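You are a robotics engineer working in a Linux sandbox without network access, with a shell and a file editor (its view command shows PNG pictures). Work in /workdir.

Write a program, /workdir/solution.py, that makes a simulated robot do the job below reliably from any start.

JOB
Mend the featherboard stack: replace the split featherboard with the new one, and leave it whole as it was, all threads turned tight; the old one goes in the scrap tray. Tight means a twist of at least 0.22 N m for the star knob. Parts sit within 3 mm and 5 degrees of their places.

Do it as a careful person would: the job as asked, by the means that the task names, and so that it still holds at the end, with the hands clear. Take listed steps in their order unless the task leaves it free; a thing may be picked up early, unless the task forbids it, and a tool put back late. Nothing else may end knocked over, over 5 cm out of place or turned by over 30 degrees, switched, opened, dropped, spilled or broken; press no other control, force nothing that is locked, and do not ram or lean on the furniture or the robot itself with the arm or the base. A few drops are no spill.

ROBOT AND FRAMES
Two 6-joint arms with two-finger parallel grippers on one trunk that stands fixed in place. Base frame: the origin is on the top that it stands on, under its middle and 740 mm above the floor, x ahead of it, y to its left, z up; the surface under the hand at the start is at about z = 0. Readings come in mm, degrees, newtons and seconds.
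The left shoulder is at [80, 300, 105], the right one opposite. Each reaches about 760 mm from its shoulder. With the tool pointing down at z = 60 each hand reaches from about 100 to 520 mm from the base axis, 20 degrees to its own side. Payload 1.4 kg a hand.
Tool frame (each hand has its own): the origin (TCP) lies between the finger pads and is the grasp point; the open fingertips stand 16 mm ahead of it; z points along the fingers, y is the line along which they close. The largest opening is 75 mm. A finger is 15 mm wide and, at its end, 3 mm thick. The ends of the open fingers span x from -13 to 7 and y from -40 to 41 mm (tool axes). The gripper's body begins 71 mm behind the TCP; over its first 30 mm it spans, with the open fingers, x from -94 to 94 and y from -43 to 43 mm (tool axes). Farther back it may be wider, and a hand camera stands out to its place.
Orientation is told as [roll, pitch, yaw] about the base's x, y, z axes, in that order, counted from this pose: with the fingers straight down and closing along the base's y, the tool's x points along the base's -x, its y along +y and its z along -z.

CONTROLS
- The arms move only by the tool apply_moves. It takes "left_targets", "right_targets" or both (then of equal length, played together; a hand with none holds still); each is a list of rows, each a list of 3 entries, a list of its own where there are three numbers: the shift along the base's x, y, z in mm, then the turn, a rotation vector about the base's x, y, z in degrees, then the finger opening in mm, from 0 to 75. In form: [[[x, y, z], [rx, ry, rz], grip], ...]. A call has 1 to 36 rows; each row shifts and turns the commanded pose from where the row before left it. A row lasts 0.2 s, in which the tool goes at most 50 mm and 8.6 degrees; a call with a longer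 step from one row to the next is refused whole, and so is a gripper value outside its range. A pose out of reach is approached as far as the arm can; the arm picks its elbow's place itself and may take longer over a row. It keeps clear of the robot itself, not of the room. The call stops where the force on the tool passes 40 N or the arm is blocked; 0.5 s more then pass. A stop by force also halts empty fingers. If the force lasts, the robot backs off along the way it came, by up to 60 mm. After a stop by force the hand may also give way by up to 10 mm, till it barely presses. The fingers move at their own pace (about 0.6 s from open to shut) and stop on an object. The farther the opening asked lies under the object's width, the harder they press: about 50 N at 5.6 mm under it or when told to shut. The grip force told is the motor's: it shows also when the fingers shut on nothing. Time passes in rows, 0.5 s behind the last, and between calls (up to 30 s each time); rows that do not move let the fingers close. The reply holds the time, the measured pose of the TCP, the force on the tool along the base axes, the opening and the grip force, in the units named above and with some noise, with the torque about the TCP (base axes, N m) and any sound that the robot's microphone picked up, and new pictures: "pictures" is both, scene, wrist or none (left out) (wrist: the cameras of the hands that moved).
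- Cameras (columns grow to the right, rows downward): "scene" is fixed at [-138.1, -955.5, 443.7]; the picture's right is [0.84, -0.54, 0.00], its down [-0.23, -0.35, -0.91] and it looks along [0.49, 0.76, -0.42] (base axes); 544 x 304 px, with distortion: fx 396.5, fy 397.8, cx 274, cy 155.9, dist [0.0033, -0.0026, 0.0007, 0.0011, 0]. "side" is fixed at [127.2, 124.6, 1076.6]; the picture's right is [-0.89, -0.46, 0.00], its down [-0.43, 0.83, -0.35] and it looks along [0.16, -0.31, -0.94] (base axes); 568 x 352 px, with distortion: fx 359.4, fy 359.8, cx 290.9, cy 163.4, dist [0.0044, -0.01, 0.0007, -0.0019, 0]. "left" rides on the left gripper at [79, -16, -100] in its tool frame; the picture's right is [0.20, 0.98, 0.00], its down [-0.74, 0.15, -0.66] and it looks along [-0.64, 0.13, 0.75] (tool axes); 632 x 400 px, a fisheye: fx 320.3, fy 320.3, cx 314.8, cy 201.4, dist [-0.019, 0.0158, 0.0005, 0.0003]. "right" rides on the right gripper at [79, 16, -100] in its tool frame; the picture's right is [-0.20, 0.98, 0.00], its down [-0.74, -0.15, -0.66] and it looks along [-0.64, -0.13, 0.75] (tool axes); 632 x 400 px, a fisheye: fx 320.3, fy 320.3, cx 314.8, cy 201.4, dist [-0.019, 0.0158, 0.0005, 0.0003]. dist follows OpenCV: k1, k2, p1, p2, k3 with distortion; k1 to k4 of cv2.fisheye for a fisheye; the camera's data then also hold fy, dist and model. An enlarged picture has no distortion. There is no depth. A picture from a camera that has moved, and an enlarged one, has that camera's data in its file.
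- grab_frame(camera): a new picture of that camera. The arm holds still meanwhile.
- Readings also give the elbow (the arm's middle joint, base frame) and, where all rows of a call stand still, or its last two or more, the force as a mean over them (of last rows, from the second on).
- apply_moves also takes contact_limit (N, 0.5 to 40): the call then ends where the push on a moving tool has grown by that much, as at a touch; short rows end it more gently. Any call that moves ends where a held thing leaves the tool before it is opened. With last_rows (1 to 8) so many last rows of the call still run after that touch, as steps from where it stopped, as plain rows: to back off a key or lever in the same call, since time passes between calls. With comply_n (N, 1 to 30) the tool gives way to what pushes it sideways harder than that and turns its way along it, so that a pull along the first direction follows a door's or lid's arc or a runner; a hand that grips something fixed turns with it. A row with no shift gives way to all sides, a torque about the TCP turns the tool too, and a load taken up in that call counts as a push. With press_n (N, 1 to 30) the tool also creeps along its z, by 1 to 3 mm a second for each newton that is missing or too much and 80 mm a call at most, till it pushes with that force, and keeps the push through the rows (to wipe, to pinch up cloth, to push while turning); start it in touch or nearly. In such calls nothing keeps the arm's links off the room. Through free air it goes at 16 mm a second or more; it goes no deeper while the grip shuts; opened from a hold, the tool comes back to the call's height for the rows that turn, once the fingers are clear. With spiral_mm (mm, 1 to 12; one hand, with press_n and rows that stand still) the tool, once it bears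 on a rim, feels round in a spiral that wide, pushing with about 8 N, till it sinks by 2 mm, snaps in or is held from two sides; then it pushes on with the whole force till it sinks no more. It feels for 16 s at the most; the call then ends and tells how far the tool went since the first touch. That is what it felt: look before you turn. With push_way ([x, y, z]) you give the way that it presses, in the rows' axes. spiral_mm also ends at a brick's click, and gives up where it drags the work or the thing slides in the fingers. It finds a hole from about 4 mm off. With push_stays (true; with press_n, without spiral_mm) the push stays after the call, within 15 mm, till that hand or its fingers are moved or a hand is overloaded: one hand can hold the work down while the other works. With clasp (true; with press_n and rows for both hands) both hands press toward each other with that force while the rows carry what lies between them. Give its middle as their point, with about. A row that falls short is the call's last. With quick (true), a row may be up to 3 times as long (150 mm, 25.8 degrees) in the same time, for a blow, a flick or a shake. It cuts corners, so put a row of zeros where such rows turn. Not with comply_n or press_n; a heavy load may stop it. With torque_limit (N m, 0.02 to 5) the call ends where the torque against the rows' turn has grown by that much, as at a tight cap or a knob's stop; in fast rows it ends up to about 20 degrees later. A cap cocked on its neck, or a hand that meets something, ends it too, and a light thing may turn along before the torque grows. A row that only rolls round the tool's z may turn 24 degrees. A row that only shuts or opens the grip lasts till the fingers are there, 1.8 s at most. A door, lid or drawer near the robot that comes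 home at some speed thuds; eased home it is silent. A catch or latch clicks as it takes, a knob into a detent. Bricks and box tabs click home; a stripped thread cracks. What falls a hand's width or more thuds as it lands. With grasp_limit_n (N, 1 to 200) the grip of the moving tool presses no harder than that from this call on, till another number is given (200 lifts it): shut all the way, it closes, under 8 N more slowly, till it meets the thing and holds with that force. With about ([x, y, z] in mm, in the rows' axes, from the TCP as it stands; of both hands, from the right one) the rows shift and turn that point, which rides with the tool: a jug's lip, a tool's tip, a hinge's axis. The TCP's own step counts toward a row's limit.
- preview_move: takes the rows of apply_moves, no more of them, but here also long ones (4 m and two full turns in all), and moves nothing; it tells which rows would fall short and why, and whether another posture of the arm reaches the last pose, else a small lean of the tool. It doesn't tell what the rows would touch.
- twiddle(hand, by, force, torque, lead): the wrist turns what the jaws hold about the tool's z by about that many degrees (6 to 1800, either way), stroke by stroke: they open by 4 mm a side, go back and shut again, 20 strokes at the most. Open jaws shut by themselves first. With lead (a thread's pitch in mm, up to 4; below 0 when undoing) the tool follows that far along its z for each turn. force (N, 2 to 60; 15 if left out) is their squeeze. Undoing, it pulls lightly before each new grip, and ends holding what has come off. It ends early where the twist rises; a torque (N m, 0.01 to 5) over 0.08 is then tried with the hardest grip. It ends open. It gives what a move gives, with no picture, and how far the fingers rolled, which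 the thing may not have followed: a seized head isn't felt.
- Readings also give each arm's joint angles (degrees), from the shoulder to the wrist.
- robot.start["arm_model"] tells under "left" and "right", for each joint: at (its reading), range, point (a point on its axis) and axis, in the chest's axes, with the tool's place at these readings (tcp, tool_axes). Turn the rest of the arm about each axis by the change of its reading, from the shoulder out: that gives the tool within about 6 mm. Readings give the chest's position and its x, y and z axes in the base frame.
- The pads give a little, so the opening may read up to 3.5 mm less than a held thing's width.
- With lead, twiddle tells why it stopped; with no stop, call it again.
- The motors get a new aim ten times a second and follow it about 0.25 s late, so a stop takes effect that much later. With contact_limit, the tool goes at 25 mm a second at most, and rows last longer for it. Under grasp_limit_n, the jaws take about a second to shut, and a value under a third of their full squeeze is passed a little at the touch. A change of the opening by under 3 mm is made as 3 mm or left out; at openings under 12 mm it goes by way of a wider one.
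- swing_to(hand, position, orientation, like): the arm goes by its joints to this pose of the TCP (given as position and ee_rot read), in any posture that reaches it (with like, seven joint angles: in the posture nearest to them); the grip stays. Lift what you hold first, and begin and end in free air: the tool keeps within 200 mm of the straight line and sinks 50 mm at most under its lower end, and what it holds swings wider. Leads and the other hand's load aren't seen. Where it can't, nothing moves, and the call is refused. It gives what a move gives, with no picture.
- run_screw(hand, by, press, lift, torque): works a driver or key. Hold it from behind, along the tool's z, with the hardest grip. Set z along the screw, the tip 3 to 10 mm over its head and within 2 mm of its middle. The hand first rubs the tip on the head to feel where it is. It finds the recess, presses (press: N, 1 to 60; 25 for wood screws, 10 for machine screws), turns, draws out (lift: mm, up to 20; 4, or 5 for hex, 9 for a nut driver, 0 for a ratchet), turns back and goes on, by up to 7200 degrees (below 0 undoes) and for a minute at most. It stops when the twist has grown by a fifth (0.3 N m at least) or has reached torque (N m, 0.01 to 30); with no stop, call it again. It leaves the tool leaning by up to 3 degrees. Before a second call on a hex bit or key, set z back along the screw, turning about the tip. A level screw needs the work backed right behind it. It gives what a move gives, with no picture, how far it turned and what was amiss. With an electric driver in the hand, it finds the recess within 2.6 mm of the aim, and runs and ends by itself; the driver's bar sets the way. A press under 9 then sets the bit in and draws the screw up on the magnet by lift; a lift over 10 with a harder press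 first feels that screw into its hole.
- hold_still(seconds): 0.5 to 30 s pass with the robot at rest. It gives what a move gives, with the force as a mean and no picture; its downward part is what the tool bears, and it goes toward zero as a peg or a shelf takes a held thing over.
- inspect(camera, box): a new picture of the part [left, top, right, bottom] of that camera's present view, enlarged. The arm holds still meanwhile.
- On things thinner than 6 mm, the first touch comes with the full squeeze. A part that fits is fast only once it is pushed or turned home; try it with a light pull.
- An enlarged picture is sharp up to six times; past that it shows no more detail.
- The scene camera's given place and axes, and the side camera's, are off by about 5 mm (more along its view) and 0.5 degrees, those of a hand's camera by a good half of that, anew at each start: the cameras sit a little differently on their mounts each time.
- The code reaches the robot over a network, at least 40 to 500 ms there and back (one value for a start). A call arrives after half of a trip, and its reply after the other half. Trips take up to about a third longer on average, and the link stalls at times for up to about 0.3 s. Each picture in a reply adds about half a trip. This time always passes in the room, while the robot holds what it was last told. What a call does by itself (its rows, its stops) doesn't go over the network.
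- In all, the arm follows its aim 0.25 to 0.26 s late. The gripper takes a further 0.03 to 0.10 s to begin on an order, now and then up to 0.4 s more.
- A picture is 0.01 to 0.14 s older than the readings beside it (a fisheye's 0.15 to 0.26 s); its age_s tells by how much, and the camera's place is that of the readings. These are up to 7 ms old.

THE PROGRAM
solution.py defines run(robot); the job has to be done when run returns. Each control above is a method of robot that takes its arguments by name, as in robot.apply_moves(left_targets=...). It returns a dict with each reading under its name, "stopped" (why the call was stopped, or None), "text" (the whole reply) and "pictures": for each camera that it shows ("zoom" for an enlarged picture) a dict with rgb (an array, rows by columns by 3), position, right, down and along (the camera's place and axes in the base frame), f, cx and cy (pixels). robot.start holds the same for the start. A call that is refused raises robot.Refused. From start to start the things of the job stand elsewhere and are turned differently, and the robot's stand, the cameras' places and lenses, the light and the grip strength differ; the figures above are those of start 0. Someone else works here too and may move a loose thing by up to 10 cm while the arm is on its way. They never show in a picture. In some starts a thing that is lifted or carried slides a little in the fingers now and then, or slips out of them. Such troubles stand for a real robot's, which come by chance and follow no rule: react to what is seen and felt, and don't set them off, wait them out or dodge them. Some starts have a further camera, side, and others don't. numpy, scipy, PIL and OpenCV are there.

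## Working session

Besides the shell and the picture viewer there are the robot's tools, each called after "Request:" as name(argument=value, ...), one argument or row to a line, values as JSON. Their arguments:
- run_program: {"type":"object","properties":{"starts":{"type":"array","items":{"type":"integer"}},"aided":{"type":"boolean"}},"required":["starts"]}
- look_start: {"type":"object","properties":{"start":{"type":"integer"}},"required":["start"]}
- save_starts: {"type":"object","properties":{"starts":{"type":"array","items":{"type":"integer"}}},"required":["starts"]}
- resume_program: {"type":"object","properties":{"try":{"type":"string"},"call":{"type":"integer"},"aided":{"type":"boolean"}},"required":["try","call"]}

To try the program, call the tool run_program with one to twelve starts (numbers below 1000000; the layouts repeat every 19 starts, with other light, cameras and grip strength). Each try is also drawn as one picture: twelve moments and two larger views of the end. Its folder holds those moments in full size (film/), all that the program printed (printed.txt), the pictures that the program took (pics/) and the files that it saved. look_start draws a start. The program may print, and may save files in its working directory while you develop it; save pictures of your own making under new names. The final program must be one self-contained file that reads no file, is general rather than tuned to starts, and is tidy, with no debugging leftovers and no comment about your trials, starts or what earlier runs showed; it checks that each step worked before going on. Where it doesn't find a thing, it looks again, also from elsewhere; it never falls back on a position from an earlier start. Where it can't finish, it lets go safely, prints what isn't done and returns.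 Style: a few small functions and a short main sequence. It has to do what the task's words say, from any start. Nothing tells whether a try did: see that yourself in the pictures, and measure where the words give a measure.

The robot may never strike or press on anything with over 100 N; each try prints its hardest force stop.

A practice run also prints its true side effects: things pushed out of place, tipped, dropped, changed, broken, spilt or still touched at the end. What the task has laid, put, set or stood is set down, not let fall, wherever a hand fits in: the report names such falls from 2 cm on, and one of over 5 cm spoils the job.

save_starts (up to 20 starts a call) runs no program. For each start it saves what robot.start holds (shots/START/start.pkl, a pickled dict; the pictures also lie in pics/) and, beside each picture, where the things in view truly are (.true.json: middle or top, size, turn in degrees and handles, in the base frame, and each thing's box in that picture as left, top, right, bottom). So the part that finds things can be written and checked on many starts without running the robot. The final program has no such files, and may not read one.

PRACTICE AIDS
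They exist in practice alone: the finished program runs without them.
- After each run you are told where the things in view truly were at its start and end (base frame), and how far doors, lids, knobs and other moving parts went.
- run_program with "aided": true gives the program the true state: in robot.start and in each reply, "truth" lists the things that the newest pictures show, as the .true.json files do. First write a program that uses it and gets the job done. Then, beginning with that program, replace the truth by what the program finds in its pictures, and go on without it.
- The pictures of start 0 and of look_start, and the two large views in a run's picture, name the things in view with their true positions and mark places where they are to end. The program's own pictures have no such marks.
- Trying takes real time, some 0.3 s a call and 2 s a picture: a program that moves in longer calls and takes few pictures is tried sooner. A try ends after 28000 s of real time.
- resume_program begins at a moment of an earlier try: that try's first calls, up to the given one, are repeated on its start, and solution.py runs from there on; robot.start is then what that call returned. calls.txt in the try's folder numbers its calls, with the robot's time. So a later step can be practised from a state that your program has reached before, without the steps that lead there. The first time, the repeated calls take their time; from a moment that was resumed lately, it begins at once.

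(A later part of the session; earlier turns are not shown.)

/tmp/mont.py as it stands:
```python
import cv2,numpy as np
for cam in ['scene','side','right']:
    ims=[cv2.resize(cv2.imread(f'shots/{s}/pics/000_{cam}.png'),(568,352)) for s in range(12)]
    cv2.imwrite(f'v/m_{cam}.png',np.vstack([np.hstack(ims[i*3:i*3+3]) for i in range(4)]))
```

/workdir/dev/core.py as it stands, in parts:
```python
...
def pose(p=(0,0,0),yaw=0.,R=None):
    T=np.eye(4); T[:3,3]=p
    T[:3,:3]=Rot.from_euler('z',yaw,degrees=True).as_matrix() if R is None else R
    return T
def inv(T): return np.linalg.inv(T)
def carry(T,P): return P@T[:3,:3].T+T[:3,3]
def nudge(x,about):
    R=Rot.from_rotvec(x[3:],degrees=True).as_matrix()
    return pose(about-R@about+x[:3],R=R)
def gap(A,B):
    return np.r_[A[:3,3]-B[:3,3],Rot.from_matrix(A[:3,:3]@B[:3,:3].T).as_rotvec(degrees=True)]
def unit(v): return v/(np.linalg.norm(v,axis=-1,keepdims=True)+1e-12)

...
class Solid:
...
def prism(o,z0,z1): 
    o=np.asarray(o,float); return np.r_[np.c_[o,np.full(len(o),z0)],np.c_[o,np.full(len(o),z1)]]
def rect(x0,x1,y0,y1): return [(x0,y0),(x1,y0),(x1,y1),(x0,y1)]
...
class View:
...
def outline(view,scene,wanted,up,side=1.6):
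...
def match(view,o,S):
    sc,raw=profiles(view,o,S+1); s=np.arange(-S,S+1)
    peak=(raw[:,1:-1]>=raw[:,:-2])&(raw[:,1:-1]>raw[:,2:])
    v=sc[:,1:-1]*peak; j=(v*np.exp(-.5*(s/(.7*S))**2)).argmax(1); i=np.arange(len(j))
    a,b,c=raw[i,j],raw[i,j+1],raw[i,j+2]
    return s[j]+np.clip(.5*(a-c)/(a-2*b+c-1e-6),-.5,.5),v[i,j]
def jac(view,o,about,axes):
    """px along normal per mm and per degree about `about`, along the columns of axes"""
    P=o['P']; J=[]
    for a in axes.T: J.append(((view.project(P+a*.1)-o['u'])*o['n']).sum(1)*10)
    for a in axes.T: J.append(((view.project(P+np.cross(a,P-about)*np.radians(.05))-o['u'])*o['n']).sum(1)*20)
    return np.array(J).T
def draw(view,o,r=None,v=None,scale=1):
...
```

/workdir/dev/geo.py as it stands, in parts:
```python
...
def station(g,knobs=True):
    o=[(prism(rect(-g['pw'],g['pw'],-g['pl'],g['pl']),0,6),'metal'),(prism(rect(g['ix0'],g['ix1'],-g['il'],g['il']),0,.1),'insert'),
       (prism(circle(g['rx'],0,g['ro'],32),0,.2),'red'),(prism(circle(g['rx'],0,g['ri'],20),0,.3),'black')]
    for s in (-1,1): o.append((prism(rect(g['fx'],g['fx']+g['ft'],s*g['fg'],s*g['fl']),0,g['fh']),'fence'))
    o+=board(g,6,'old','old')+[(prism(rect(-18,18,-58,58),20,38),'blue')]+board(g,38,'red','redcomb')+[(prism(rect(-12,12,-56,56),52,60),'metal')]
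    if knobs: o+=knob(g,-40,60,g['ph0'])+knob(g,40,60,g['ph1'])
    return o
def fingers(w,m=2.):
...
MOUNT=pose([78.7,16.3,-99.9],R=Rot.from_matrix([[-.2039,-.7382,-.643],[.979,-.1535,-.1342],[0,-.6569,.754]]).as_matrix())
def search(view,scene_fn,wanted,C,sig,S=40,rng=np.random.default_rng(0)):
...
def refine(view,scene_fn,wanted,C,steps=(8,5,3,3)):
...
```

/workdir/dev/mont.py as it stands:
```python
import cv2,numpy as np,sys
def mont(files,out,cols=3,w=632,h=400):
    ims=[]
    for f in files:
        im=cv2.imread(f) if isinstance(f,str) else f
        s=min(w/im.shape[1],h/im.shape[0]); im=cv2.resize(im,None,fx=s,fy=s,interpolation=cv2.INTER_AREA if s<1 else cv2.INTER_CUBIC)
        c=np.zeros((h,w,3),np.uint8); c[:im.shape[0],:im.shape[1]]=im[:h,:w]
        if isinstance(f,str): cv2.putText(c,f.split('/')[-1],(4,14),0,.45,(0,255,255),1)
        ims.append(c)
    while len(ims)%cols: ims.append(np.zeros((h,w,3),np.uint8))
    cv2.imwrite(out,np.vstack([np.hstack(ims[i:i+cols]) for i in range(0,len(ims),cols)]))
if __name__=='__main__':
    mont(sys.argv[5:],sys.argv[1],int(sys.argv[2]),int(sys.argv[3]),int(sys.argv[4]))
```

View /workdir/v/a.png

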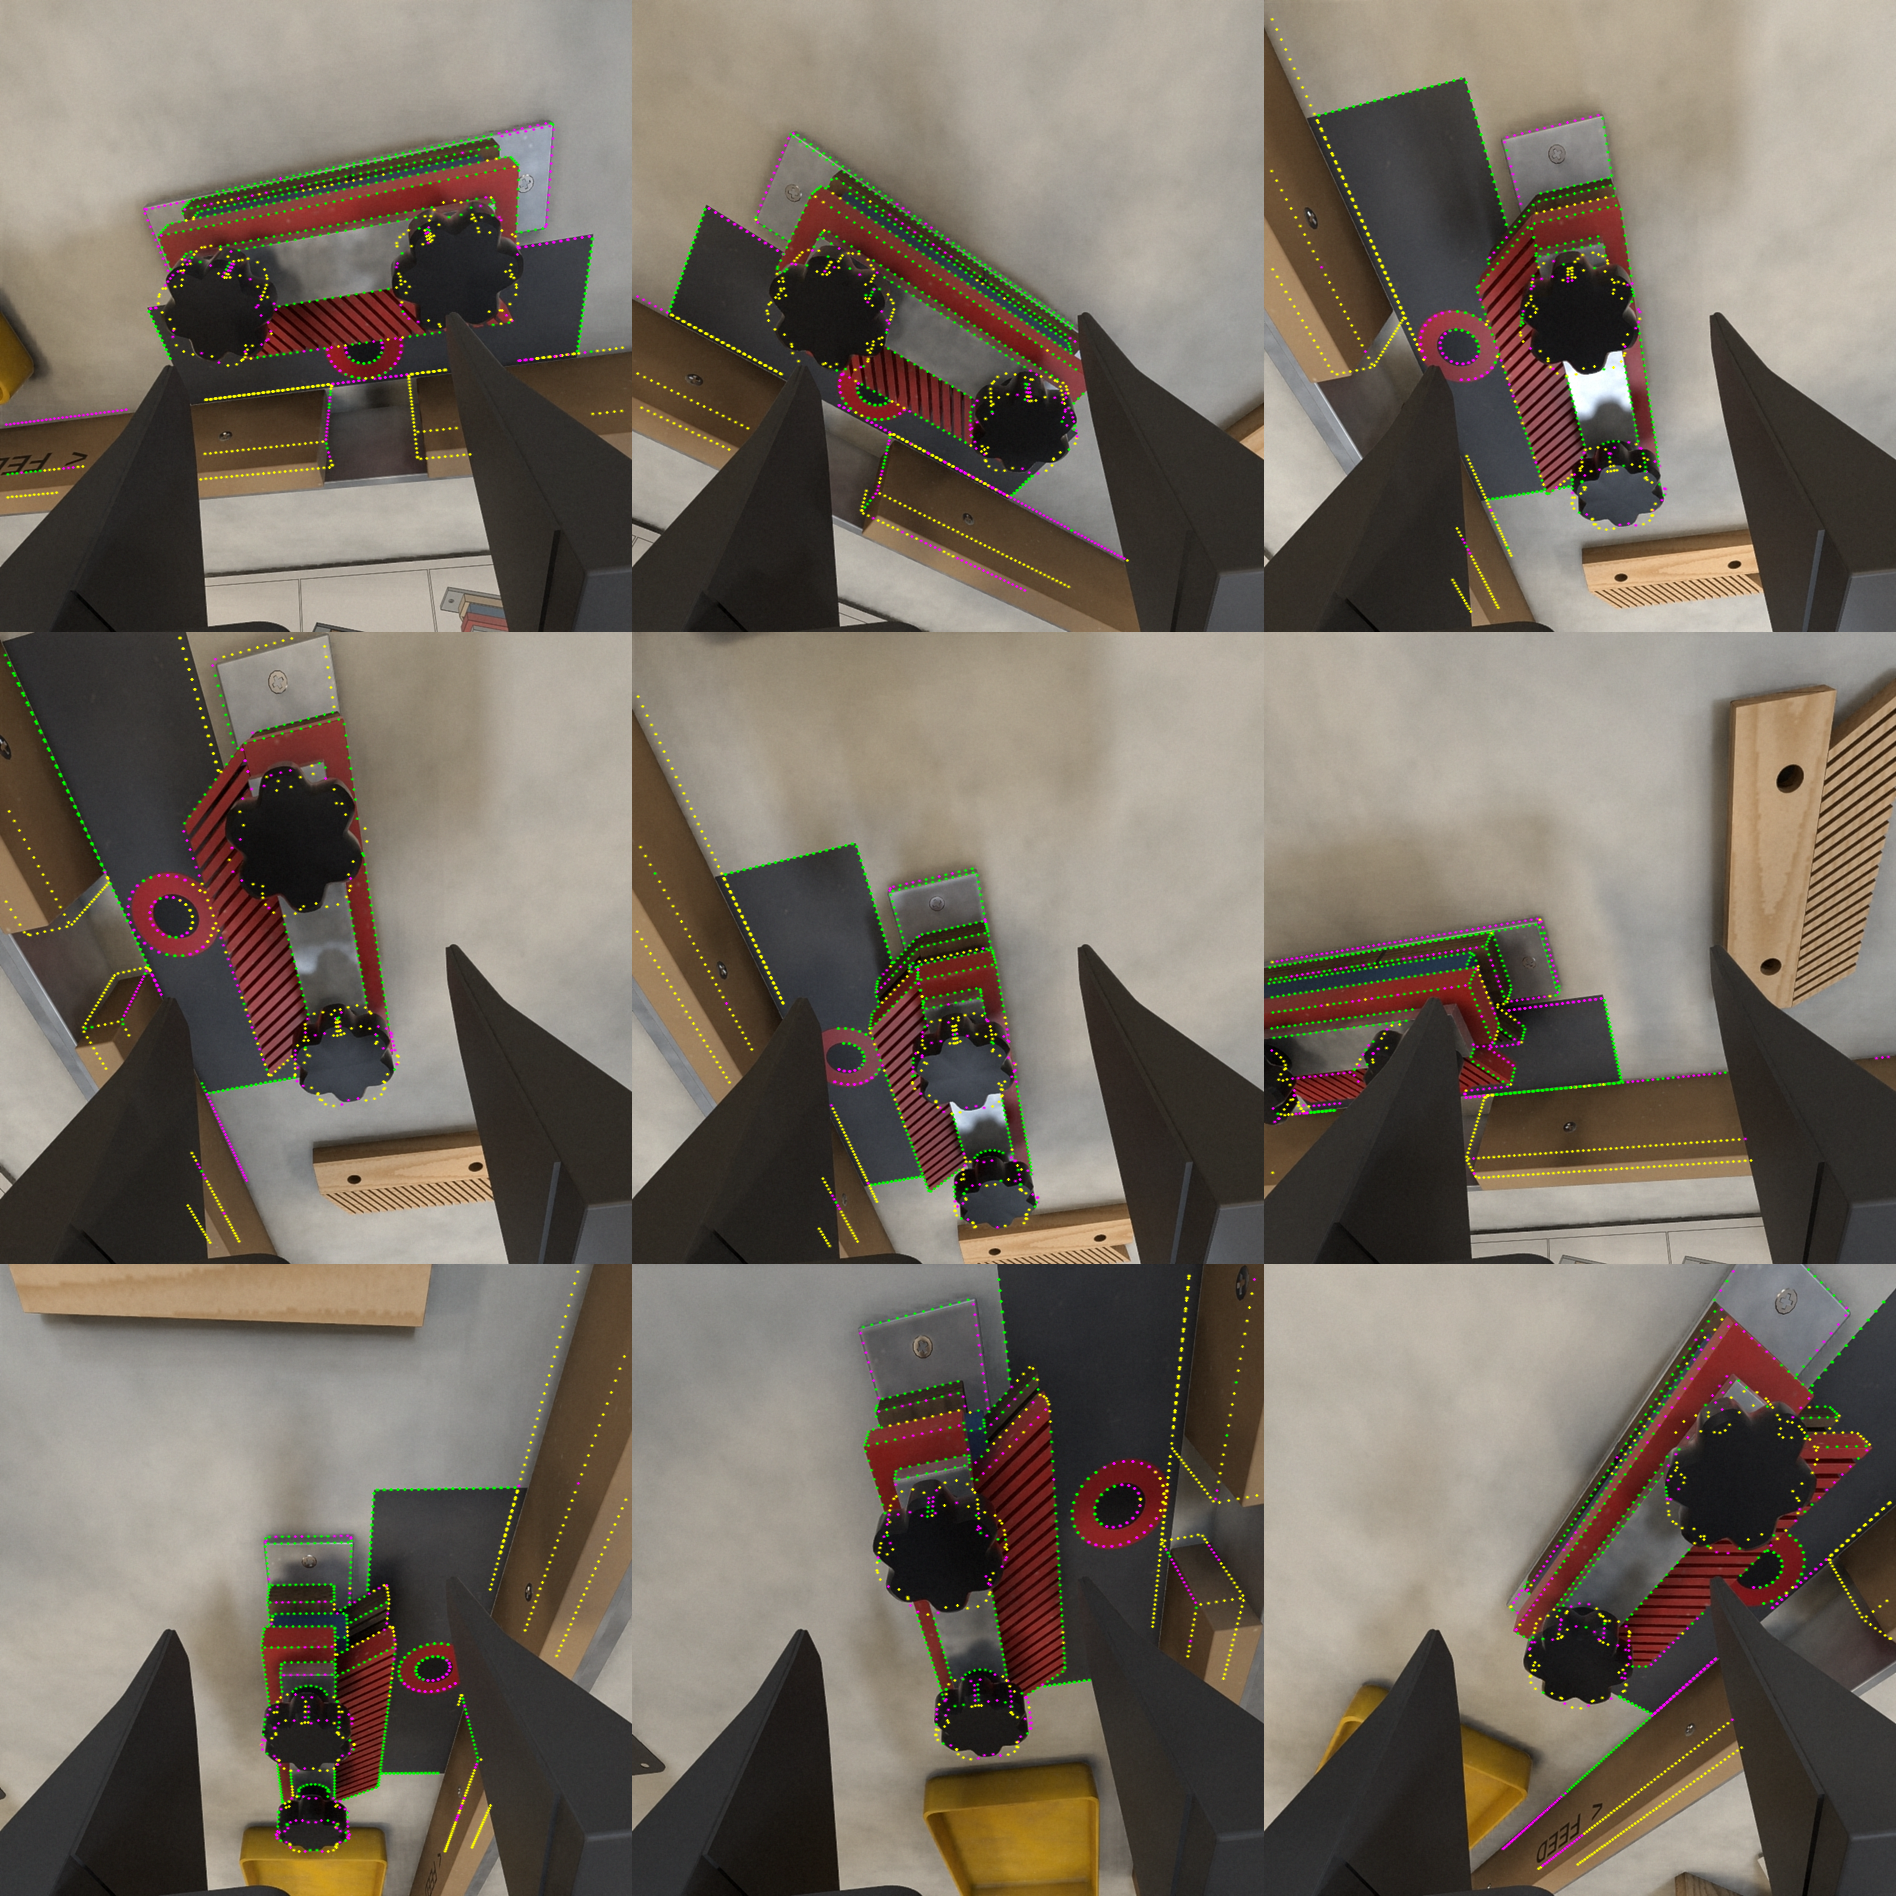

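```bash
cd /workdir/dev; cat > ba.py <<'E'
from geo import *
import pickle,time
from mont import mont
def ba(views,Cs,g,names,build,wanted_fn,fin,steps=(6,4,3,3,3),extra=None):
    for S in steps:
        base=build(g); sol=[Solid(V,c) for V,c in base]
        dV=[]
        for n in names:
            h=dict(g); h[n]+=.01; dV.append([(V2-V)/.01 for (V,_),(V2,_) in zip(base,build(h))])
        dP=[np.array([ (lambda d,I:d[I[:,0].astype(int)]*(1-I[:,2:])+d[I[:,1].astype(int)]*I[:,2:])(dV[k][i],s.I) for k in range(len(names))]) for i,s in enumerate(sol)]
        data=[]
        for v,C in zip(views,Cs):
            Ti=inv(C); sc=[(s,Ti) for s in sol]+fin(v)
            o=outline(v,sc,wanted_fn(sol),C[2,:3]); r,w=match(v,o,S); J=jac(v,o,np.zeros(3),np.eye(3))
            D=np.array([dP[a][:,b] for a,b in zip(o['own'],o['idx'])])@Ti[:3,:3].T
            Jg=np.einsum('nkj,nj->nk',D,J[:,:3]); data.append((r,w*np.where(o['same'],.3,1),J,Jg))
        n=len(names); x=np.zeros(n); xs=[np.zeros(6) for _ in views]
        for it in range(8):
            Hs=np.eye(n)*.3; b=np.zeros(n); keep=[]
            for (r,w,J,Jg),xi in zip(data,xs):
                W=w/(1+((r-J@xi-Jg@x)/(S/5))**2)**2
                A=np.linalg.inv(J.T@(J*W[:,None])+np.eye(6)*.05); B=J.T@(Jg*W[:,None]); c=J.T@(W*r)
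                Hs+=Jg.T@(Jg*W[:,None])-B.T@A@B; b+=Jg.T@(W*r)-B.T@A@c; keep.append((A,B,c))
            x=np.linalg.solve(Hs,b); xs=[A@(c-B@x) for A,B,c in keep]
        for k,nm in enumerate(names): g[nm]+=x[k]
        Cs=[C@inv(nudge(xi,np.zeros(3))) for C,xi in zip(Cs,xs)]
        print(S,{k:round(float(g[k]),2) for k in names})
    return g,Cs
if __name__=='__main__':
    g=dict(G); g.update(ph0=30.,ph1=30.,fx=94.,ix1=94.,fh=60.,fg=25.,rx=72.,ix0=30.,kz=74.,cc=64.,cd=45.,ca=-46.)
    fin=[(Solid(V,c,edges=False),inv(MOUNT)) for V,c in fingers(75)]
    sol=[Solid(V,c) for V,c in station(g)]
    scene=lambda C:[(s,inv(C)) for s in sol]+fin
    views=[];Cs=[];meta=[]
    for st,y0,e in ((0,-250,np.r_[3,-4,2,-4.4,1.5,0]),(6,-200,np.zeros(6)),(8,-300,np.zeros(6))):
        L=pickle.load(open(f'../runs/003_start{st}/log.pkl','rb'))
        Z=[(r['pictures']['zoom'],L[i-1]) for i,r in enumerate(L) if 'zoom' in r['pictures']][:17]
        for k in [0,1,2,3,4,5,6,7,11,12,13,14,15,16]:
            v=View(Z[k][0]); C0=pose([-350,-y0,0])@v.read; tcp=(C0@inv(MOUNT))[:3,3]; C=nudge(e,tcp)@C0
            wanted=range(12)
            if k==0:
                best=None
                for tr in range(25):
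                    Ct=nudge(np.r_[0,0,0,(tr%5-2)*2.5,(tr//5-2)*2.5,0],tcp)@C0
                    Ct=search(v,scene,wanted,Ct,np.array([3,3,4,1.5,1.5,1.5])); Ct,o,r,w,H=refine(v,scene,wanted,Ct); s=(w*(np.abs(r)<1)).sum()
                    if best is None or s>best[0]: best=s,Ct
                C=best[1]
            C=search(v,scene,wanted,C,np.array([2,2,3,1,1,1]))
            C,o,r,w,H=refine(v,scene,wanted,C)
            e1=gap(C@inv(MOUNT),C0@inv(MOUNT)); print(st,k,e1.round(1),((w*(np.abs(r)<1)).sum()/len(r)).round(2))
            if k==0: e=e1
            views.append(v);Cs.append(C);meta.append((st,k,y0,Z[k][1]))
    names=[k for k in g if k not in('sl','fl')]
    g,Cs=ba(views,Cs,g,names,station,lambda s:range(len(s)),lambda v:fin)
    pickle.dump((g,views,Cs,meta),open('ba.pkl','wb'))
    sol=[Solid(V,c) for V,c in station(g)]; ims=[]
    for i in [0,3,9,14,16,19,28,32,39]:
        v=views[i]; o=outline(v,scene(Cs[i]),range(len(sol)),Cs[i][2,:3]); r,w=match(v,o,4); ims.append(draw(v,o,r,w))
    mont(ims,'../v/a.png',3,632,632)
E
python3 ba.py
```

```text
0 0 [ 3.1 -2.4  3.5 -4.3  2.2 -0.1] 0.46
0 1 [ 6.1 -2.4  4.8 -4.1  2.4  0.6] 0.48
0 2 [ 3.3 -2.7  5.6 -4.4  1.7  0. ] 0.48
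0 3 [ 1.  -3.   3.4 -3.2  2.6  0.3] 0.39
0 4 [ 0.7 -1.8  5.4 -3.7  3.1  0.1] 0.41
0 5 [ 1.7 -3.8  2.4 -3.6  1.7  0.1] 0.39
0 6 [ 3.1 -4.4  5.3 -4.3  1.6 -0.1] 0.36
0 7 [ 0.1  0.4  4.7 -3.2  3.6  0.2] 0.44
0 11 [ 8.4 -6.8 -0.  -5.1  0.4 -0. ] 0.5
0 12 [ 4.  -7.4 -3.3 -5.8  0.9  0.3] 0.42
0 13 [ 2.5 -5.3 -1.3 -5.   2.8  0.1] 0.35
0 14 [ 1.3 -3.7 -0.7 -4.5  3.3  0.2] 0.38
0 15 [ 3.1 -4.2  1.  -4.3  2.6 -0.2] 0.43
0 16 [ 4.3 -5.1  3.2 -4.6  1.3 -0.2] 0.59
6 0 [-2.1  5.8 -0.6  4.7 -2.7 -0.5] 0.48
6 1 [-1.6  6.9 -2.6  4.6 -2.8 -0.8] 0.46
6 2 [-3.2  7.4 -4.6  5.1 -1.9 -0.5] 0.5
6 3 [-4.1  6.6 -1.6  5.4 -1.5 -0.3] 0.34
6 4 [-3.8  6.8 -1.7  5.3 -1.7 -0. ] 0.34
6 5 [-5.   7.3 -5.1  6.  -1.5 -0.1] 0.34
6 6 [-6.9  6.4 -2.9  5.9 -0.7  0.3] 0.33
6 7 [-1.5  4.  -3.3  5.3 -2.3 -0.2] 0.4
6 11 [-5.4  9.7 -0.6  5.1 -0.4 -0.4] 0.54
6 12 [-5.1  7.7  2.6  4.4 -1.3 -0.2] 0.46
6 13 [-1.3  5.4  4.9  4.2 -2.1 -0.4] 0.39
6 14 [-0.   4.9  4.8  3.6 -2.6 -0.2] 0.31
6 15 [ 0.7  3.9  0.2  4.4 -2.8 -0.4] 0.48
6 16 [-3.4 10.6  1.4  4.7 -1.7 -0.8] 0.59
8 0 [-4.2  3.2  3.9  1.   0.3 -4.3] 0.45
8 1 [-1.8  3.1  3.6  0.4  0.2 -4.4] 0.46
8 2 [-5.2 -2.   1.1  0.7  0.1 -4.7] 0.5
8 3 [-2.2 -7.2  3.   1.7  0.6 -4.1] 0.35
8 4 [-2.3 -6.8  2.3  1.7  0.6 -4.1] 0.37
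8 5 [-3.  -6.2  0.7  1.7  0.3 -4.4] 0.37
8 6 [-4.  -6.9  0.5  1.6 -0.  -4.3] 0.35
8 7 [-2.2 -6.6  1.3  1.7  0.  -4.2] 0.39
8 11 [-3.8  2.6  2.4  0.9  1.  -4.5] 0.49
8 12 [ 2.9  5.1  2.9  0.8  0.5 -4.3] 0.46
8 13 [ 4.4  5.6  3.5  0.9 -0.6 -4.8] 0.33
8 14 [ 3.8  7.5  2.3 -0.1 -0.7 -4.5] 0.31
8 15 [ 1.   4.4  1.8  1.3  0.1 -4.3] 0.44
8 16 [-5.1  3.6  4.6  0.9 -0.2 -4.7] 0.59
6 {'pw': 19.9, 'pl': 87.62, 'ix0': 28.82, 'ix1': 95.45, 'il': 110.12, 'rx': 71.01, 'ro': 20.95, 'ri': 10.76, 'fx': 95.38, 'ft': 18.29, 'fh': 61.19, 'fg': 26.32, 'bw': 11.86, 'ca': -46.85, 'cb': -65.07, 'cc': 65.26, 'cd': 42.27, 'kz': 73.6, 'kr': 9.19, 'lr': 5.83, 'kR': 19.72, 'kc': 13.1, 'ph0': 29.8, 'ph1': 29.54}
4 {'pw': 19.93, 'pl': 87.55, 'ix0': 28.86, 'ix1': 95.72, 'il': 110.13, 'rx': 71.02, 'ro': 21.01, 'ri': 10.85, 'fx': 95.52, 'ft': 18.73, 'fh': 61.06, 'fg': 26.29, 'bw': 11.86, 'ca': -46.82, 'cb': -65.09, 'cc': 65.34, 'cd': 42.46, 'kz': 73.65, 'kr': 9.22, 'lr': 5.9, 'kR': 19.79, 'kc': 13.3, 'ph0': 30.07, 'ph1': 29.83}
3 {'pw': 19.94, 'pl': 87.51, 'ix0': 28.86, 'ix1': 95.76, 'il': 110.14, 'rx': 71.02, 'ro': 21.02, 'ri': 10.86, 'fx': 95.55, 'ft': 19.17, 'fh': 61.01, 'fg': 26.27, 'bw': 11.87, 'ca': -46.8, 'cb': -65.09, 'cc': 65.32, 'cd': 42.67, 'kz': 73.68, 'kr': 9.24, 'lr': 5.93, 'kR': 19.8, 'kc': 13.32, 'ph0': 30.15, 'ph1': 29.87}
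3 {'pw': 19.94, 'pl': 87.49, 'ix0': 28.86, 'ix1': 95.77, 'il': 110.14, 'rx': 71.03, 'ro': 21.02, 'ri': 10.86, 'fx': 95.56, 'ft': 19.31, 'fh': 60.99, 'fg': 26.27, 'bw': 11.87, 'ca': -46.8, 'cb': -65.09, 'cc': 65.32, 'cd': 42.79, 'kz': 73.69, 'kr': 9.24, 'lr': 5.95, 'kR': 19.8, 'kc': 13.37, 'ph0': 30.18, 'ph1': 29.88}
3 {'pw': 19.94, 'pl': 87.49, 'ix0': 28.86, 'ix1': 95.78, 'il': 110.14, 'rx': 71.03, 'ro': 21.02, 'ri': 10.87, 'fx': 95.56, 'ft': 19.36, 'fh': 60.99, 'fg': 26.26, 'bw': 11.87, 'ca': -46.8, 'cb': -65.09, 'cc': 65.33, 'cd': 42.81, 'kz': 73.69, 'kr': 9.24, 'lr': 5.96, 'kR': 19.79, 'kc': 13.39, 'ph0': 30.16, 'ph1': 29.9}
```

View /workdir/v/a.png

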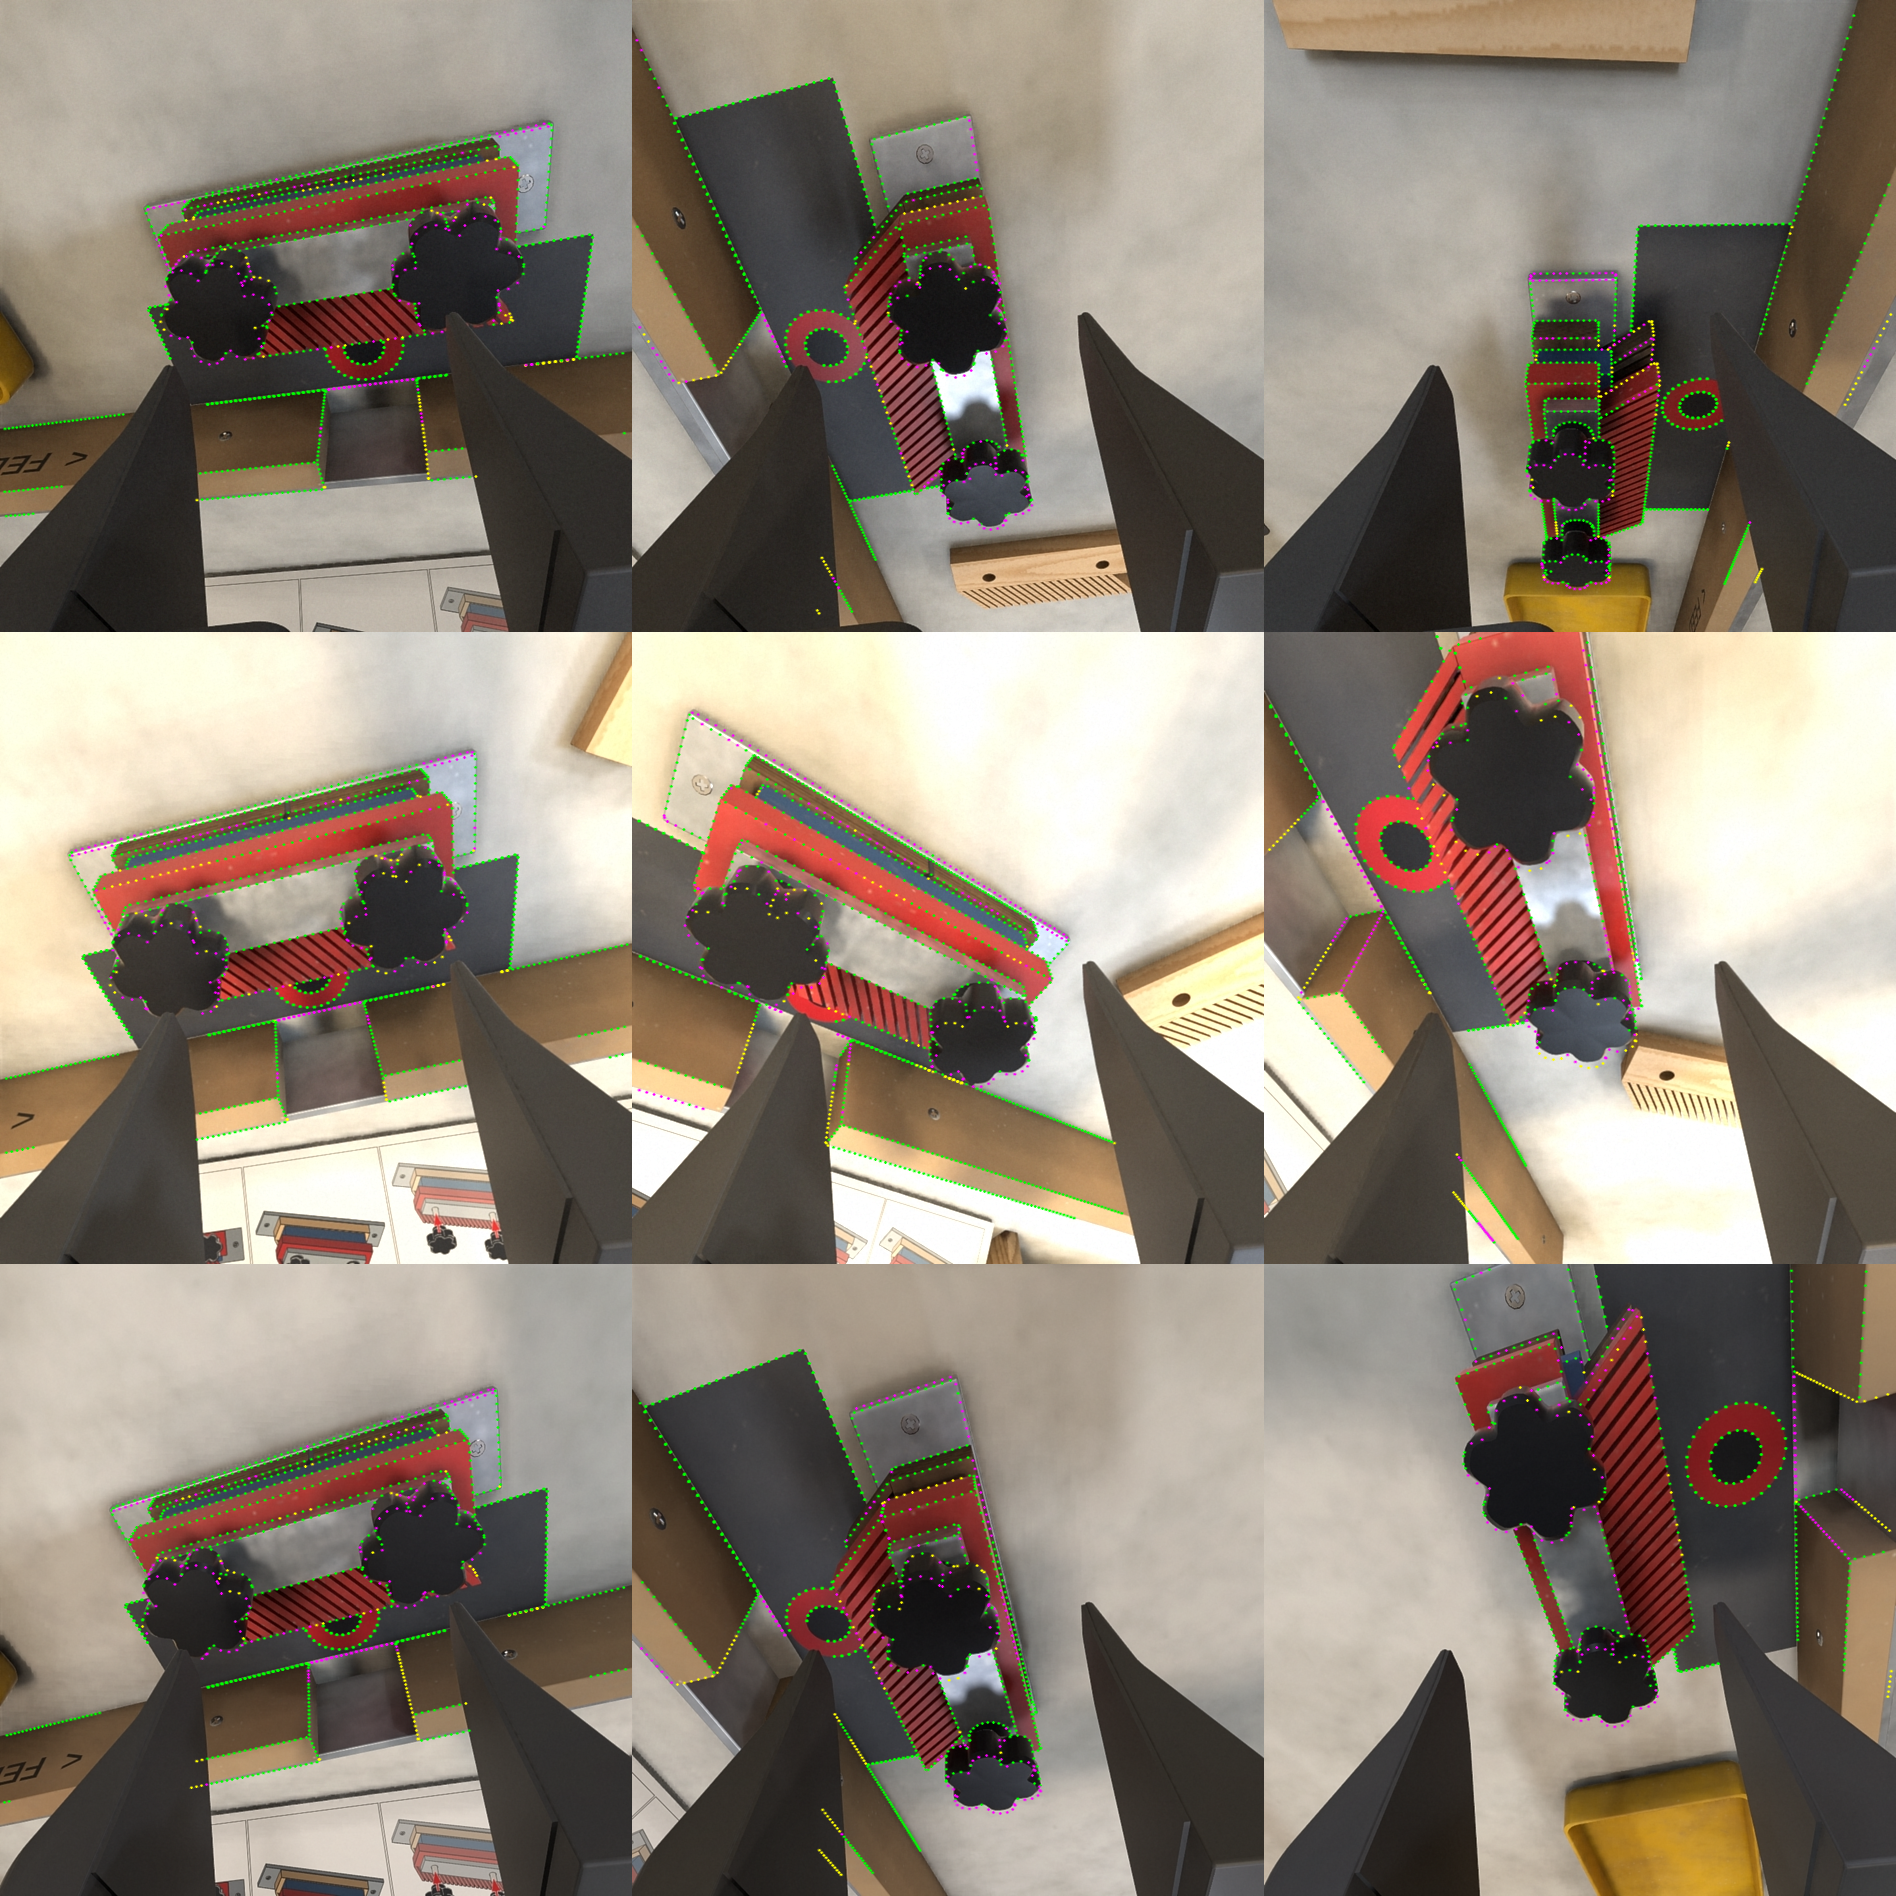

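```bash
cd /workdir/dev; cat > kerr.py <<'E'
from geo import *
import pickle
from kin import st as S0
from scipy.optimize import least_squares
g,views,Cs,meta=pickle.load(open('ba.pkl','rb'))
m=S0['arm_model']['right']
def axes(q):
    T=pose([0,0,105.]); out=[]
    for i in (0,1,3,4,5,6):
        a=unit(np.array(m['axis'][i])); p=np.array(m['point'][i])
        out.append((T[:3,:3]@a,carry(T,p))); T=T@nudge(np.r_[0,0,0,a*(q[i]-m['at'][i])],p)
    return out
def model(x,v,r,y0):
    E=np.eye(4)
    for d,(a,p) in zip(x[:6],axes(r['right_joint angles'])): E=E@nudge(np.r_[0,0,0,a*d],p)
    return pose([-350,-y0,0])@pose(x[12:15])@E@v.read@nudge(x[6:12],np.zeros(3))
for st in (0,6,8):
    I=[i for i,mm in enumerate(meta) if mm[0]==st]
    def res(x): return np.concatenate([gap(Cs[i]@inv(MOUNT),model(x,views[i],meta[i][3],meta[i][2])@inv(MOUNT))*[1,1,1,3,3,3] for i in I]+[x[6:]*[.2,.2,.2,2,2,2,.2,.2,.2]])
    s=least_squares(res,np.zeros(15),loss='soft_l1'); print(st,s.x.round(2))
    R=s.fun[:6*len(I)].reshape(-1,6)/[1,1,1,3,3,3]
    for i,r in zip(I,R): print('  ',meta[i][1],r.round(2),meta[i][3]['right_joint angles'], (views[i].read[:3,3]-meta[i][3]['pictures']['right']['position']).round(1))
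    print(R.std(0).round(2))
E
python3 kerr.py
```

```text
0 [ 1.05  0.02  0.76  2.14  3.98  1.22  0.99  3.55 -2.27 -0.38  0.09  0.06
 11.41  4.29  0.19]
   0 [-0.14 -0.37  0.08  0.05  0.19 -0.07] [8.6, 14.9, 0.0, 85.6, 79.7, 89.8, 8.6] [0. 0. 0.]
   1 [ 0.92  0.34 -0.02  0.05 -0.09  0.05] [8.5, 16.9, 0.0, 85.7, 87.0, 88.7, 8.5] [ 0.  -0.1  0. ]
   2 [ 0.25 -0.56  0.16 -0.05  0.12 -0.08] [15.4, 8.8, 0.0, 95.6, 76.7, 90.5, -29.8] [ 0.   0.  -0.1]
   3 [-0.17  0.58 -0.07  0.03 -0.06  0.07] [10.8, 5.4, 0.0, 98.8, 76.0, 89.9, -79.3] [0. 0. 0.]
   4 [-0.3   0.39 -0.    0.05 -0.02  0.06] [10.4, 4.7, 0.0, 102.8, 72.2, 89.9, -79.6] [0. 0. 0.]
   5 [-0.05 -0.56  0.27 -0.03 -0.07 -0.15] [17.8, 6.6, 0.0, 97.6, 75.4, 90.0, -72.2] [0. 0. 0.]
   6 [-0.08 -0.72  0.17 -0.09 -0.08 -0.15] [24.5, 10.4, 0.0, 93.3, 76.2, 90.0, -65.6] [0. 0. 0.]
   7 [-0.25  0.62  0.01  0.16  0.05  0.09] [1.7, 4.3, 0.0, 100.6, 75.8, 90.5, -88.0] [0. 0. 0.]
   11 [ 0.5  -0.07 -0.12 -0.26  0.13 -0.14] [32.3, 13.3, 0.0, 90.0, 76.4, 89.4, 32.3] [ 0.1 -0.1  0. ]
   12 [-0.33  0.61 -0.56 -0.25 -0.1   0.15] [24.6, 13.3, 0.0, 89.8, 77.6, 90.0, 104.3] [0. 0. 0.]
   13 [ 0.18  0.26  0.04 -0.05  0.01  0.15] [8.9, 4.9, 0.0, 99.3, 76.0, 89.9, 99.2] [0. 0. 0.]
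   14 [0.03 0.46 0.24 0.16 0.02 0.17] [1.4, 3.5, 0.0, 101.4, 75.1, 90.3, 91.6] [0. 0. 0.]
   15 [ 0.68 -0.96 -0.16  0.12 -0.04 -0.04] [3.0, 6.5, 0.0, 97.6, 76.0, 89.8, 47.8] [0. 0. 0.]
   16 [-0.89 -0.1  -0.08  0.06 -0.43 -0.12] [14.2, -13.1, 0.0, 115.9, 77.4, 89.6, 14.5] [0. 0. 0.]
[0.44 0.53 0.2  0.13 0.14 0.12]
6 [ -0.69  -0.17   0.13  -3.84  -3.74  -0.2    1.01  -0.04  -0.74  -0.36
   0.03   0.   -15.83  -5.75  -0.8 ]
   0 [-0.11 -0.33  0.03 -0.04  0.12 -0.01] [16.8, 17.3, 0.0, 82.3, 80.7, 90.1, 16.4] [0. 0. 0.]
   1 [ 0.31  0.58 -0.12 -0.04 -0.14  0.13] [16.8, 19.3, 0.0, 81.8, 87.6, 87.3, 16.8] [ 0.1 -0.3  0.1]
   2 [ 0.1  -0.56  0.34  0.09  0.11 -0.1 ] [23.6, 12.9, 0.0, 90.8, 77.0, 90.3, -21.1] [0. 0. 0.]
   3 [-0.42  0.64  0.19 -0.08 -0.01  0.07] [19.7, 8.0, 0.0, 96.2, 76.0, 89.9, -70.4] [0. 0. 0.]
   4 [-0.24  0.73  0.05 -0.03 -0.01  0.05] [19.6, 7.7, 0.0, 99.8, 72.4, 89.9, -70.5] [ 0.  -0.1 -0.1]
   5 [ 0.15 -0.27 -1.39  0.07 -0.21 -0.07] [26.5, 10.6, 0.0, 92.7, 76.2, 89.9, -63.8] [0. 0. 0.]
   6 [ 0.04 -1.15 -1.02  0.27 -0.02  0.01] [32.1, 15.8, 0.0, 86.6, 77.7, 89.8, -57.7] [0. 0. 0.]
   7 [-0.17  0.    0.17 -0.04 -0.05 -0.  ] [10.8, 5.5, 0.0, 98.9, 75.9, 90.1, -79.1] [0. 0. 0.]
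   11 [-0.2  -0.5   0.71  0.11  0.26  0.01] [39.2, 20.3, 0.0, 79.9, 79.6, 89.7, 39.3] [0. 0. 0.]
   12 [-0.5   0.47 -0.85 -0.12 -0.14  0.04] [32.1, 18.4, 0.0, 83.8, 78.4, 90.0, 111.9] [0. 0. 0.]
   13 [ 0.03  0.11  0.02 -0.05 -0.11  0.08] [18.3, 7.6, 0.0, 96.0, 76.5, 90.1, 108.8] [0. 0. 0.]
   14 [ 0.09  0.23  0.16 -0.02 -0.05  0.11] [11.0, 4.6, 0.0, 100.1, 75.2, 89.8, 101.0] [0. 0. 0.]
   15 [ 0.48 -0.88  0.14 -0.04  0.04 -0.11] [12.6, 7.3, 0.0, 96.9, 75.6, 89.8, 57.6] [0. 0. 0.]
   16 [ 0.22  0.41  0.75 -0.1   0.03 -0.27] [25.8, -9.4, 0.0, 113.1, 76.2, 90.0, 25.4] [0. 0. 0.]
[0.26 0.57 0.6  0.1  0.12 0.1 ]
8 [-0.31 -0.17  0.76 -0.93 -1.25  4.1  -0.17 -0.04 -8.18  0.02 -0.19 -0.17
 -0.38 -3.03  0.62]
   0 [ 0.22  0.53 -0.2  -0.03  0.22  0.13] [0.1, 14.1, 0.0, 86.8, 79.5, 89.7, 0.1] [0. 0. 0.]
   1 [ 0.66  0.34 -0.36 -0.06 -0.14  0.04] [0.0, 16.1, 0.0, 86.8, 87.5, 90.1, 0.1] [0.  0.1 0. ]
   2 [-0.08 -0.53  0.24 -0.03  0.08 -0.17] [5.9, 6.9, 0.0, 97.6, 75.8, 90.4, -39.0] [0. 0. 0.]
   3 [-0.15  0.2   0.13  0.02 -0.08  0.07] [1.1, 4.0, 0.0, 100.6, 75.6, 89.9, -88.9] [0. 0. 0.]
   4 [-0.1   0.49 -0.22  0.02 -0.07  0.07] [0.7, 4.0, 0.0, 103.7, 72.5, 89.9, -89.3] [0. 0. 0.]
   5 [-0.34 -0.61  0.03 -0.01 -0.08 -0.16] [8.5, 3.8, 0.0, 100.6, 75.0, 89.9, -81.7] [0. 0. 0.]
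   6 [-0.07 -0.43 -0.3  -0.06 -0.   -0.22] [16.0, 6.4, 0.0, 97.9, 75.9, 89.9, -74.2] [0. 0. 0.]
   7 [ 0.17  0.33 -0.12  0.03 -0.    0.1 ] [-8.4, 4.7, 0.0, 99.5, 75.8, 90.1, -98.5] [0. 0. 0.]
   11 [ 0.54 -0.55  0.39  0.22  0.32 -0.08] [25.4, 9.1, 0.0, 94.6, 76.3, 90.0, 25.4] [0. 0. 0.]
   12 [-0.26  0.67 -0.64 -0.09 -0.06  0.08] [16.1, 8.8, 0.0, 95.5, 76.3, 90.0, 95.8] [0. 0. 0.]
   13 [ 0.16  0.3   0.07 -0.04 -0.02  0.15] [-1.1, 3.8, 0.0, 100.6, 75.6, 89.9, 89.1] [0. 0. 0.]
   14 [-0.03  0.    0.2   0.02 -0.01  0.15] [-8.6, 4.2, 0.0, 100.4, 75.5, 90.0, 81.6] [0.1 0.  0. ]
   15 [ 0.21 -0.95  0.11 -0.01  0.05 -0.04] [-6.0, 6.6, 0.0, 97.4, 75.8, 90.1, 39.1] [0. 0. 0.]
   16 [-1.28 -0.13  0.76 -0.01 -0.32 -0.16] [-0.5, -14.4, 0.0, 117.4, 77.1, 89.9, -0.4] [0. 0. 0.]
[0.44 0.49 0.34 0.07 0.15 0.13]
```

```bash
cd /workdir/dev; cat > fing2.py <<'E'
from geo import *
import pickle
from mont import mont
F=dict(xa0=-6.,xb0=6.,t0=2.5,g0=0.,zk=-17.,xa1=-10.,xb1=8.,t1=6.5,g1=0.3,xa2=-15.,xb2=9.5,t2=22.,g2=3.,zb=-58.)
def fing(g,w):
    o=[]
    for s in (-1,1):
        ring=lambda k,z:[(x,s*(w/2+y),z) for x in (g['xa%d'%k],g['xb%d'%k]) for y in (g['g%d'%k],g['t%d'%k])]
        o+=[(np.array(ring(0,16)+ring(1,g['zk'])),'finger'),(np.array(ring(1,g['zk'])+ring(2,g['zb'])),'finger')]
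    return o
mo={0:[0.99,3.55,-2.27,-.38,.09,.06],6:[1.01,-.04,-.74,-.36,.03,0],8:[-.17,-.04,-8.18,.02,-.19,-.17]}
V=[]
for st in mo:
    L=pickle.load(open(f'../runs/003_start{st}/log.pkl','rb'))
    Z=[(r['pictures']['zoom'],L[i-1]['right_width']) for i,r in enumerate(L) if 'zoom' in r['pictures']]
    V+=[(st,View(p),w) for p,w in Z[-6:]+[Z[1],Z[9]]]
M={s:MOUNT@nudge(np.array(x),np.zeros(3)) for s,x in mo.items()}; M0=dict(M)
for s in M: print(s,M[s][:3,3].round(2))
rail=Solid(prism(rect(-40,15,-90,90),-90,-64),'finger',edges=False)
names=list(F); g=F; sts=list(mo)
for S in (25,20,14,10,6,4,3,3):
    rows=[];rs=[];ws=[]; ims=[]
    for st,v,w in V:
        base=fing(g,w); sol=[Solid(a,c,step=1.5) for a,c in base]; Ti=inv(M[st])
        o=outline(v,[(s,Ti) for s in sol]+[(rail,Ti)],range(4),np.zeros(3)); k=~o['same']; o={a:b[k] for a,b in o.items()}
        r,wt=match(v,o,S); J=jac(v,o,np.zeros(3),Ti[:3,:3])[:,:3]
        Jg=[]
        for n in names:
            h=dict(g);h[n]+=.01; dV=[(b[0]-a[0])/.01 for a,b in zip(base,fing(h,w))]
            D=np.array([dV[a][int(sol[a].I[b,0])]*(1-sol[a].I[b,2])+dV[a][int(sol[a].I[b,1])]*sol[a].I[b,2] for a,b in zip(o['own'],o['idx'])])
            Jg.append((D*J).sum(1))
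        Jm=np.zeros((len(r),9)); i=sts.index(st); Jm[:,3*i:3*i+3]=-J
        rows.append(np.c_[np.array(Jg).T,Jm]); rs.append(r); ws.append(wt); ims.append(draw(v,o,r,wt))
    A=np.vstack(rows); r=np.concatenate(rs); wt=np.concatenate(ws); x=np.zeros(A.shape[1]); n=len(names)
    pw=np.r_[np.ones(n)*1,np.tile([3000,3000,.1],3)]; p0=np.r_[np.zeros(n),np.concatenate([(M0[s]-M[s])[:3,3] for s in sts])]
    for it in range(10):
        W=wt/(1+((r-A@x)/(S/4))**2)**2; x=np.linalg.solve(A.T@(A*W[:,None])+np.diag(pw),A.T@(W*r)+pw*p0)
    for k,nm in enumerate(names): g[nm]+=x[k]
    for i,s in enumerate(sts): M[s]=pose(x[n+3*i:n+3*i+3])@M[s]
    print(S,{k:round(float(g[k]),2) for k in g},[M[s][:3,3].round(2) for s in sts],np.median(np.abs(r-A@x)))
mont([ims[i] for i in (0,3,6,8,11,13,16,19,22)],'../v/a.png',3,632,632)
E
python3 fing2.py
```

```text
0 [  77.34   17.03 -103.94]
6 [  79.     17.39 -100.43]
8 [  84.02   17.24 -106.04]
25 {'xa0': -2.66, 'xb0': 7.2, 't0': 2.2, 'g0': -0.46, 'zk': -9.8, 'xa1': -21.61, 'xb1': 7.12, 't1': 6.99, 'g1': 0.32, 'xa2': -40.03, 'xb2': 7.45, 't2': 23.97, 'g2': 3.21, 'zb': -51.54} [array([ 77.38,  17.19, -98.84]), array([ 79.02,  17.37, -93.91]), array([ 83.97,  17.3 , -99.57])] 1.1758325664275922
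20 {'xa0': -4.39, 'xb0': 7.01, 't0': 2.51, 'g0': -0.43, 'zk': -8.45, 'xa1': -25.94, 'xb1': 6.81, 't1': 6.66, 'g1': 0.21, 'xa2': -59.37, 'xb2': 6.9, 't2': 24.82, 'g2': 3.36, 'zb': -52.82} [array([ 77.36,  17.21, -99.23]), array([ 79.03,  17.38, -94.38]), array([  83.98,   17.32, -100.02])] 0.806088419380465
14 {'xa0': -4.91, 'xb0': 6.82, 't0': 2.59, 'g0': -0.38, 'zk': -8.82, 'xa1': -26.83, 'xb1': 6.57, 't1': 6.93, 'g1': 0.29, 'xa2': -66.18, 'xb2': 6.61, 't2': 25.07, 'g2': 3.39, 'zb': -52.78} [array([ 77.37,  17.25, -99.52]), array([ 79.02,  17.42, -94.58]), array([  83.98,   17.35, -100.18])] 0.6410123763233833
10 {'xa0': -5.05, 'xb0': 6.72, 't0': 2.63, 'g0': -0.35, 'zk': -9.24, 'xa1': -27.26, 'xb1': 6.45, 't1': 7.14, 'g1': 0.34, 'xa2': -67.18, 'xb2': 6.59, 't2': 25.19, 'g2': 3.44, 'zb': -52.99} [array([ 77.36,  17.26, -99.65]), array([ 79.02,  17.43, -94.69]), array([  83.98,   17.37, -100.32])] 0.5970869087599526
6 {'xa0': -5.05, 'xb0': 6.69, 't0': 2.65, 'g0': -0.35, 'zk': -9.55, 'xa1': -27.47, 'xb1': 6.51, 't1': 7.19, 'g1': 0.35, 'xa2': -67.39, 'xb2': 6.59, 't2': 25.26, 'g2': 3.46, 'zb': -53.03} [array([ 77.35,  17.22, -99.59]), array([ 79.02,  17.43, -94.68]), array([  83.99,   17.36, -100.34])] 0.5980302759555862
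4 {'xa0': -4.97, 'xb0': 6.71, 't0': 2.65, 'g0': -0.36, 'zk': -9.72, 'xa1': -27.4, 'xb1': 6.64, 't1': 7.16, 'g1': 0.31, 'xa2': -67.4, 'xb2': 6.68, 't2': 25.22, 'g2': 3.45, 'zb': -52.99} [array([ 77.34,  17.16, -99.39]), array([ 79.02,  17.41, -94.6 ]), array([  84.  ,   17.33, -100.28])] 0.6274795785810114
3 {'xa0': -4.94, 'xb0': 6.73, 't0': 2.66, 'g0': -0.35, 'zk': -9.81, 'xa1': -27.18, 'xb1': 6.73, 't1': 7.11, 'g1': 0.25, 'xa2': -67.28, 'xb2': 6.7, 't2': 25.17, 'g2': 3.42, 'zb': -52.9} [array([ 77.33,  17.11, -99.21]), array([ 79.02,  17.4 , -94.57]), array([  84.01,   17.31, -100.29])] 0.6889014354484577
3 {'xa0': -4.95, 'xb0': 6.72, 't0': 2.66, 'g0': -0.34, 'zk': -9.84, 'xa1': -27.16, 'xb1': 6.74, 't1': 7.11, 'g1': 0.25, 'xa2': -67.23, 'xb2': 6.69, 't2': 25.18, 'g2': 3.42, 'zb': -52.9} [array([ 77.33,  17.1 , -99.22]), array([ 79.02,  17.4 , -94.61]), array([  84.01,   17.31, -100.32])] 0.6877676532442554
```

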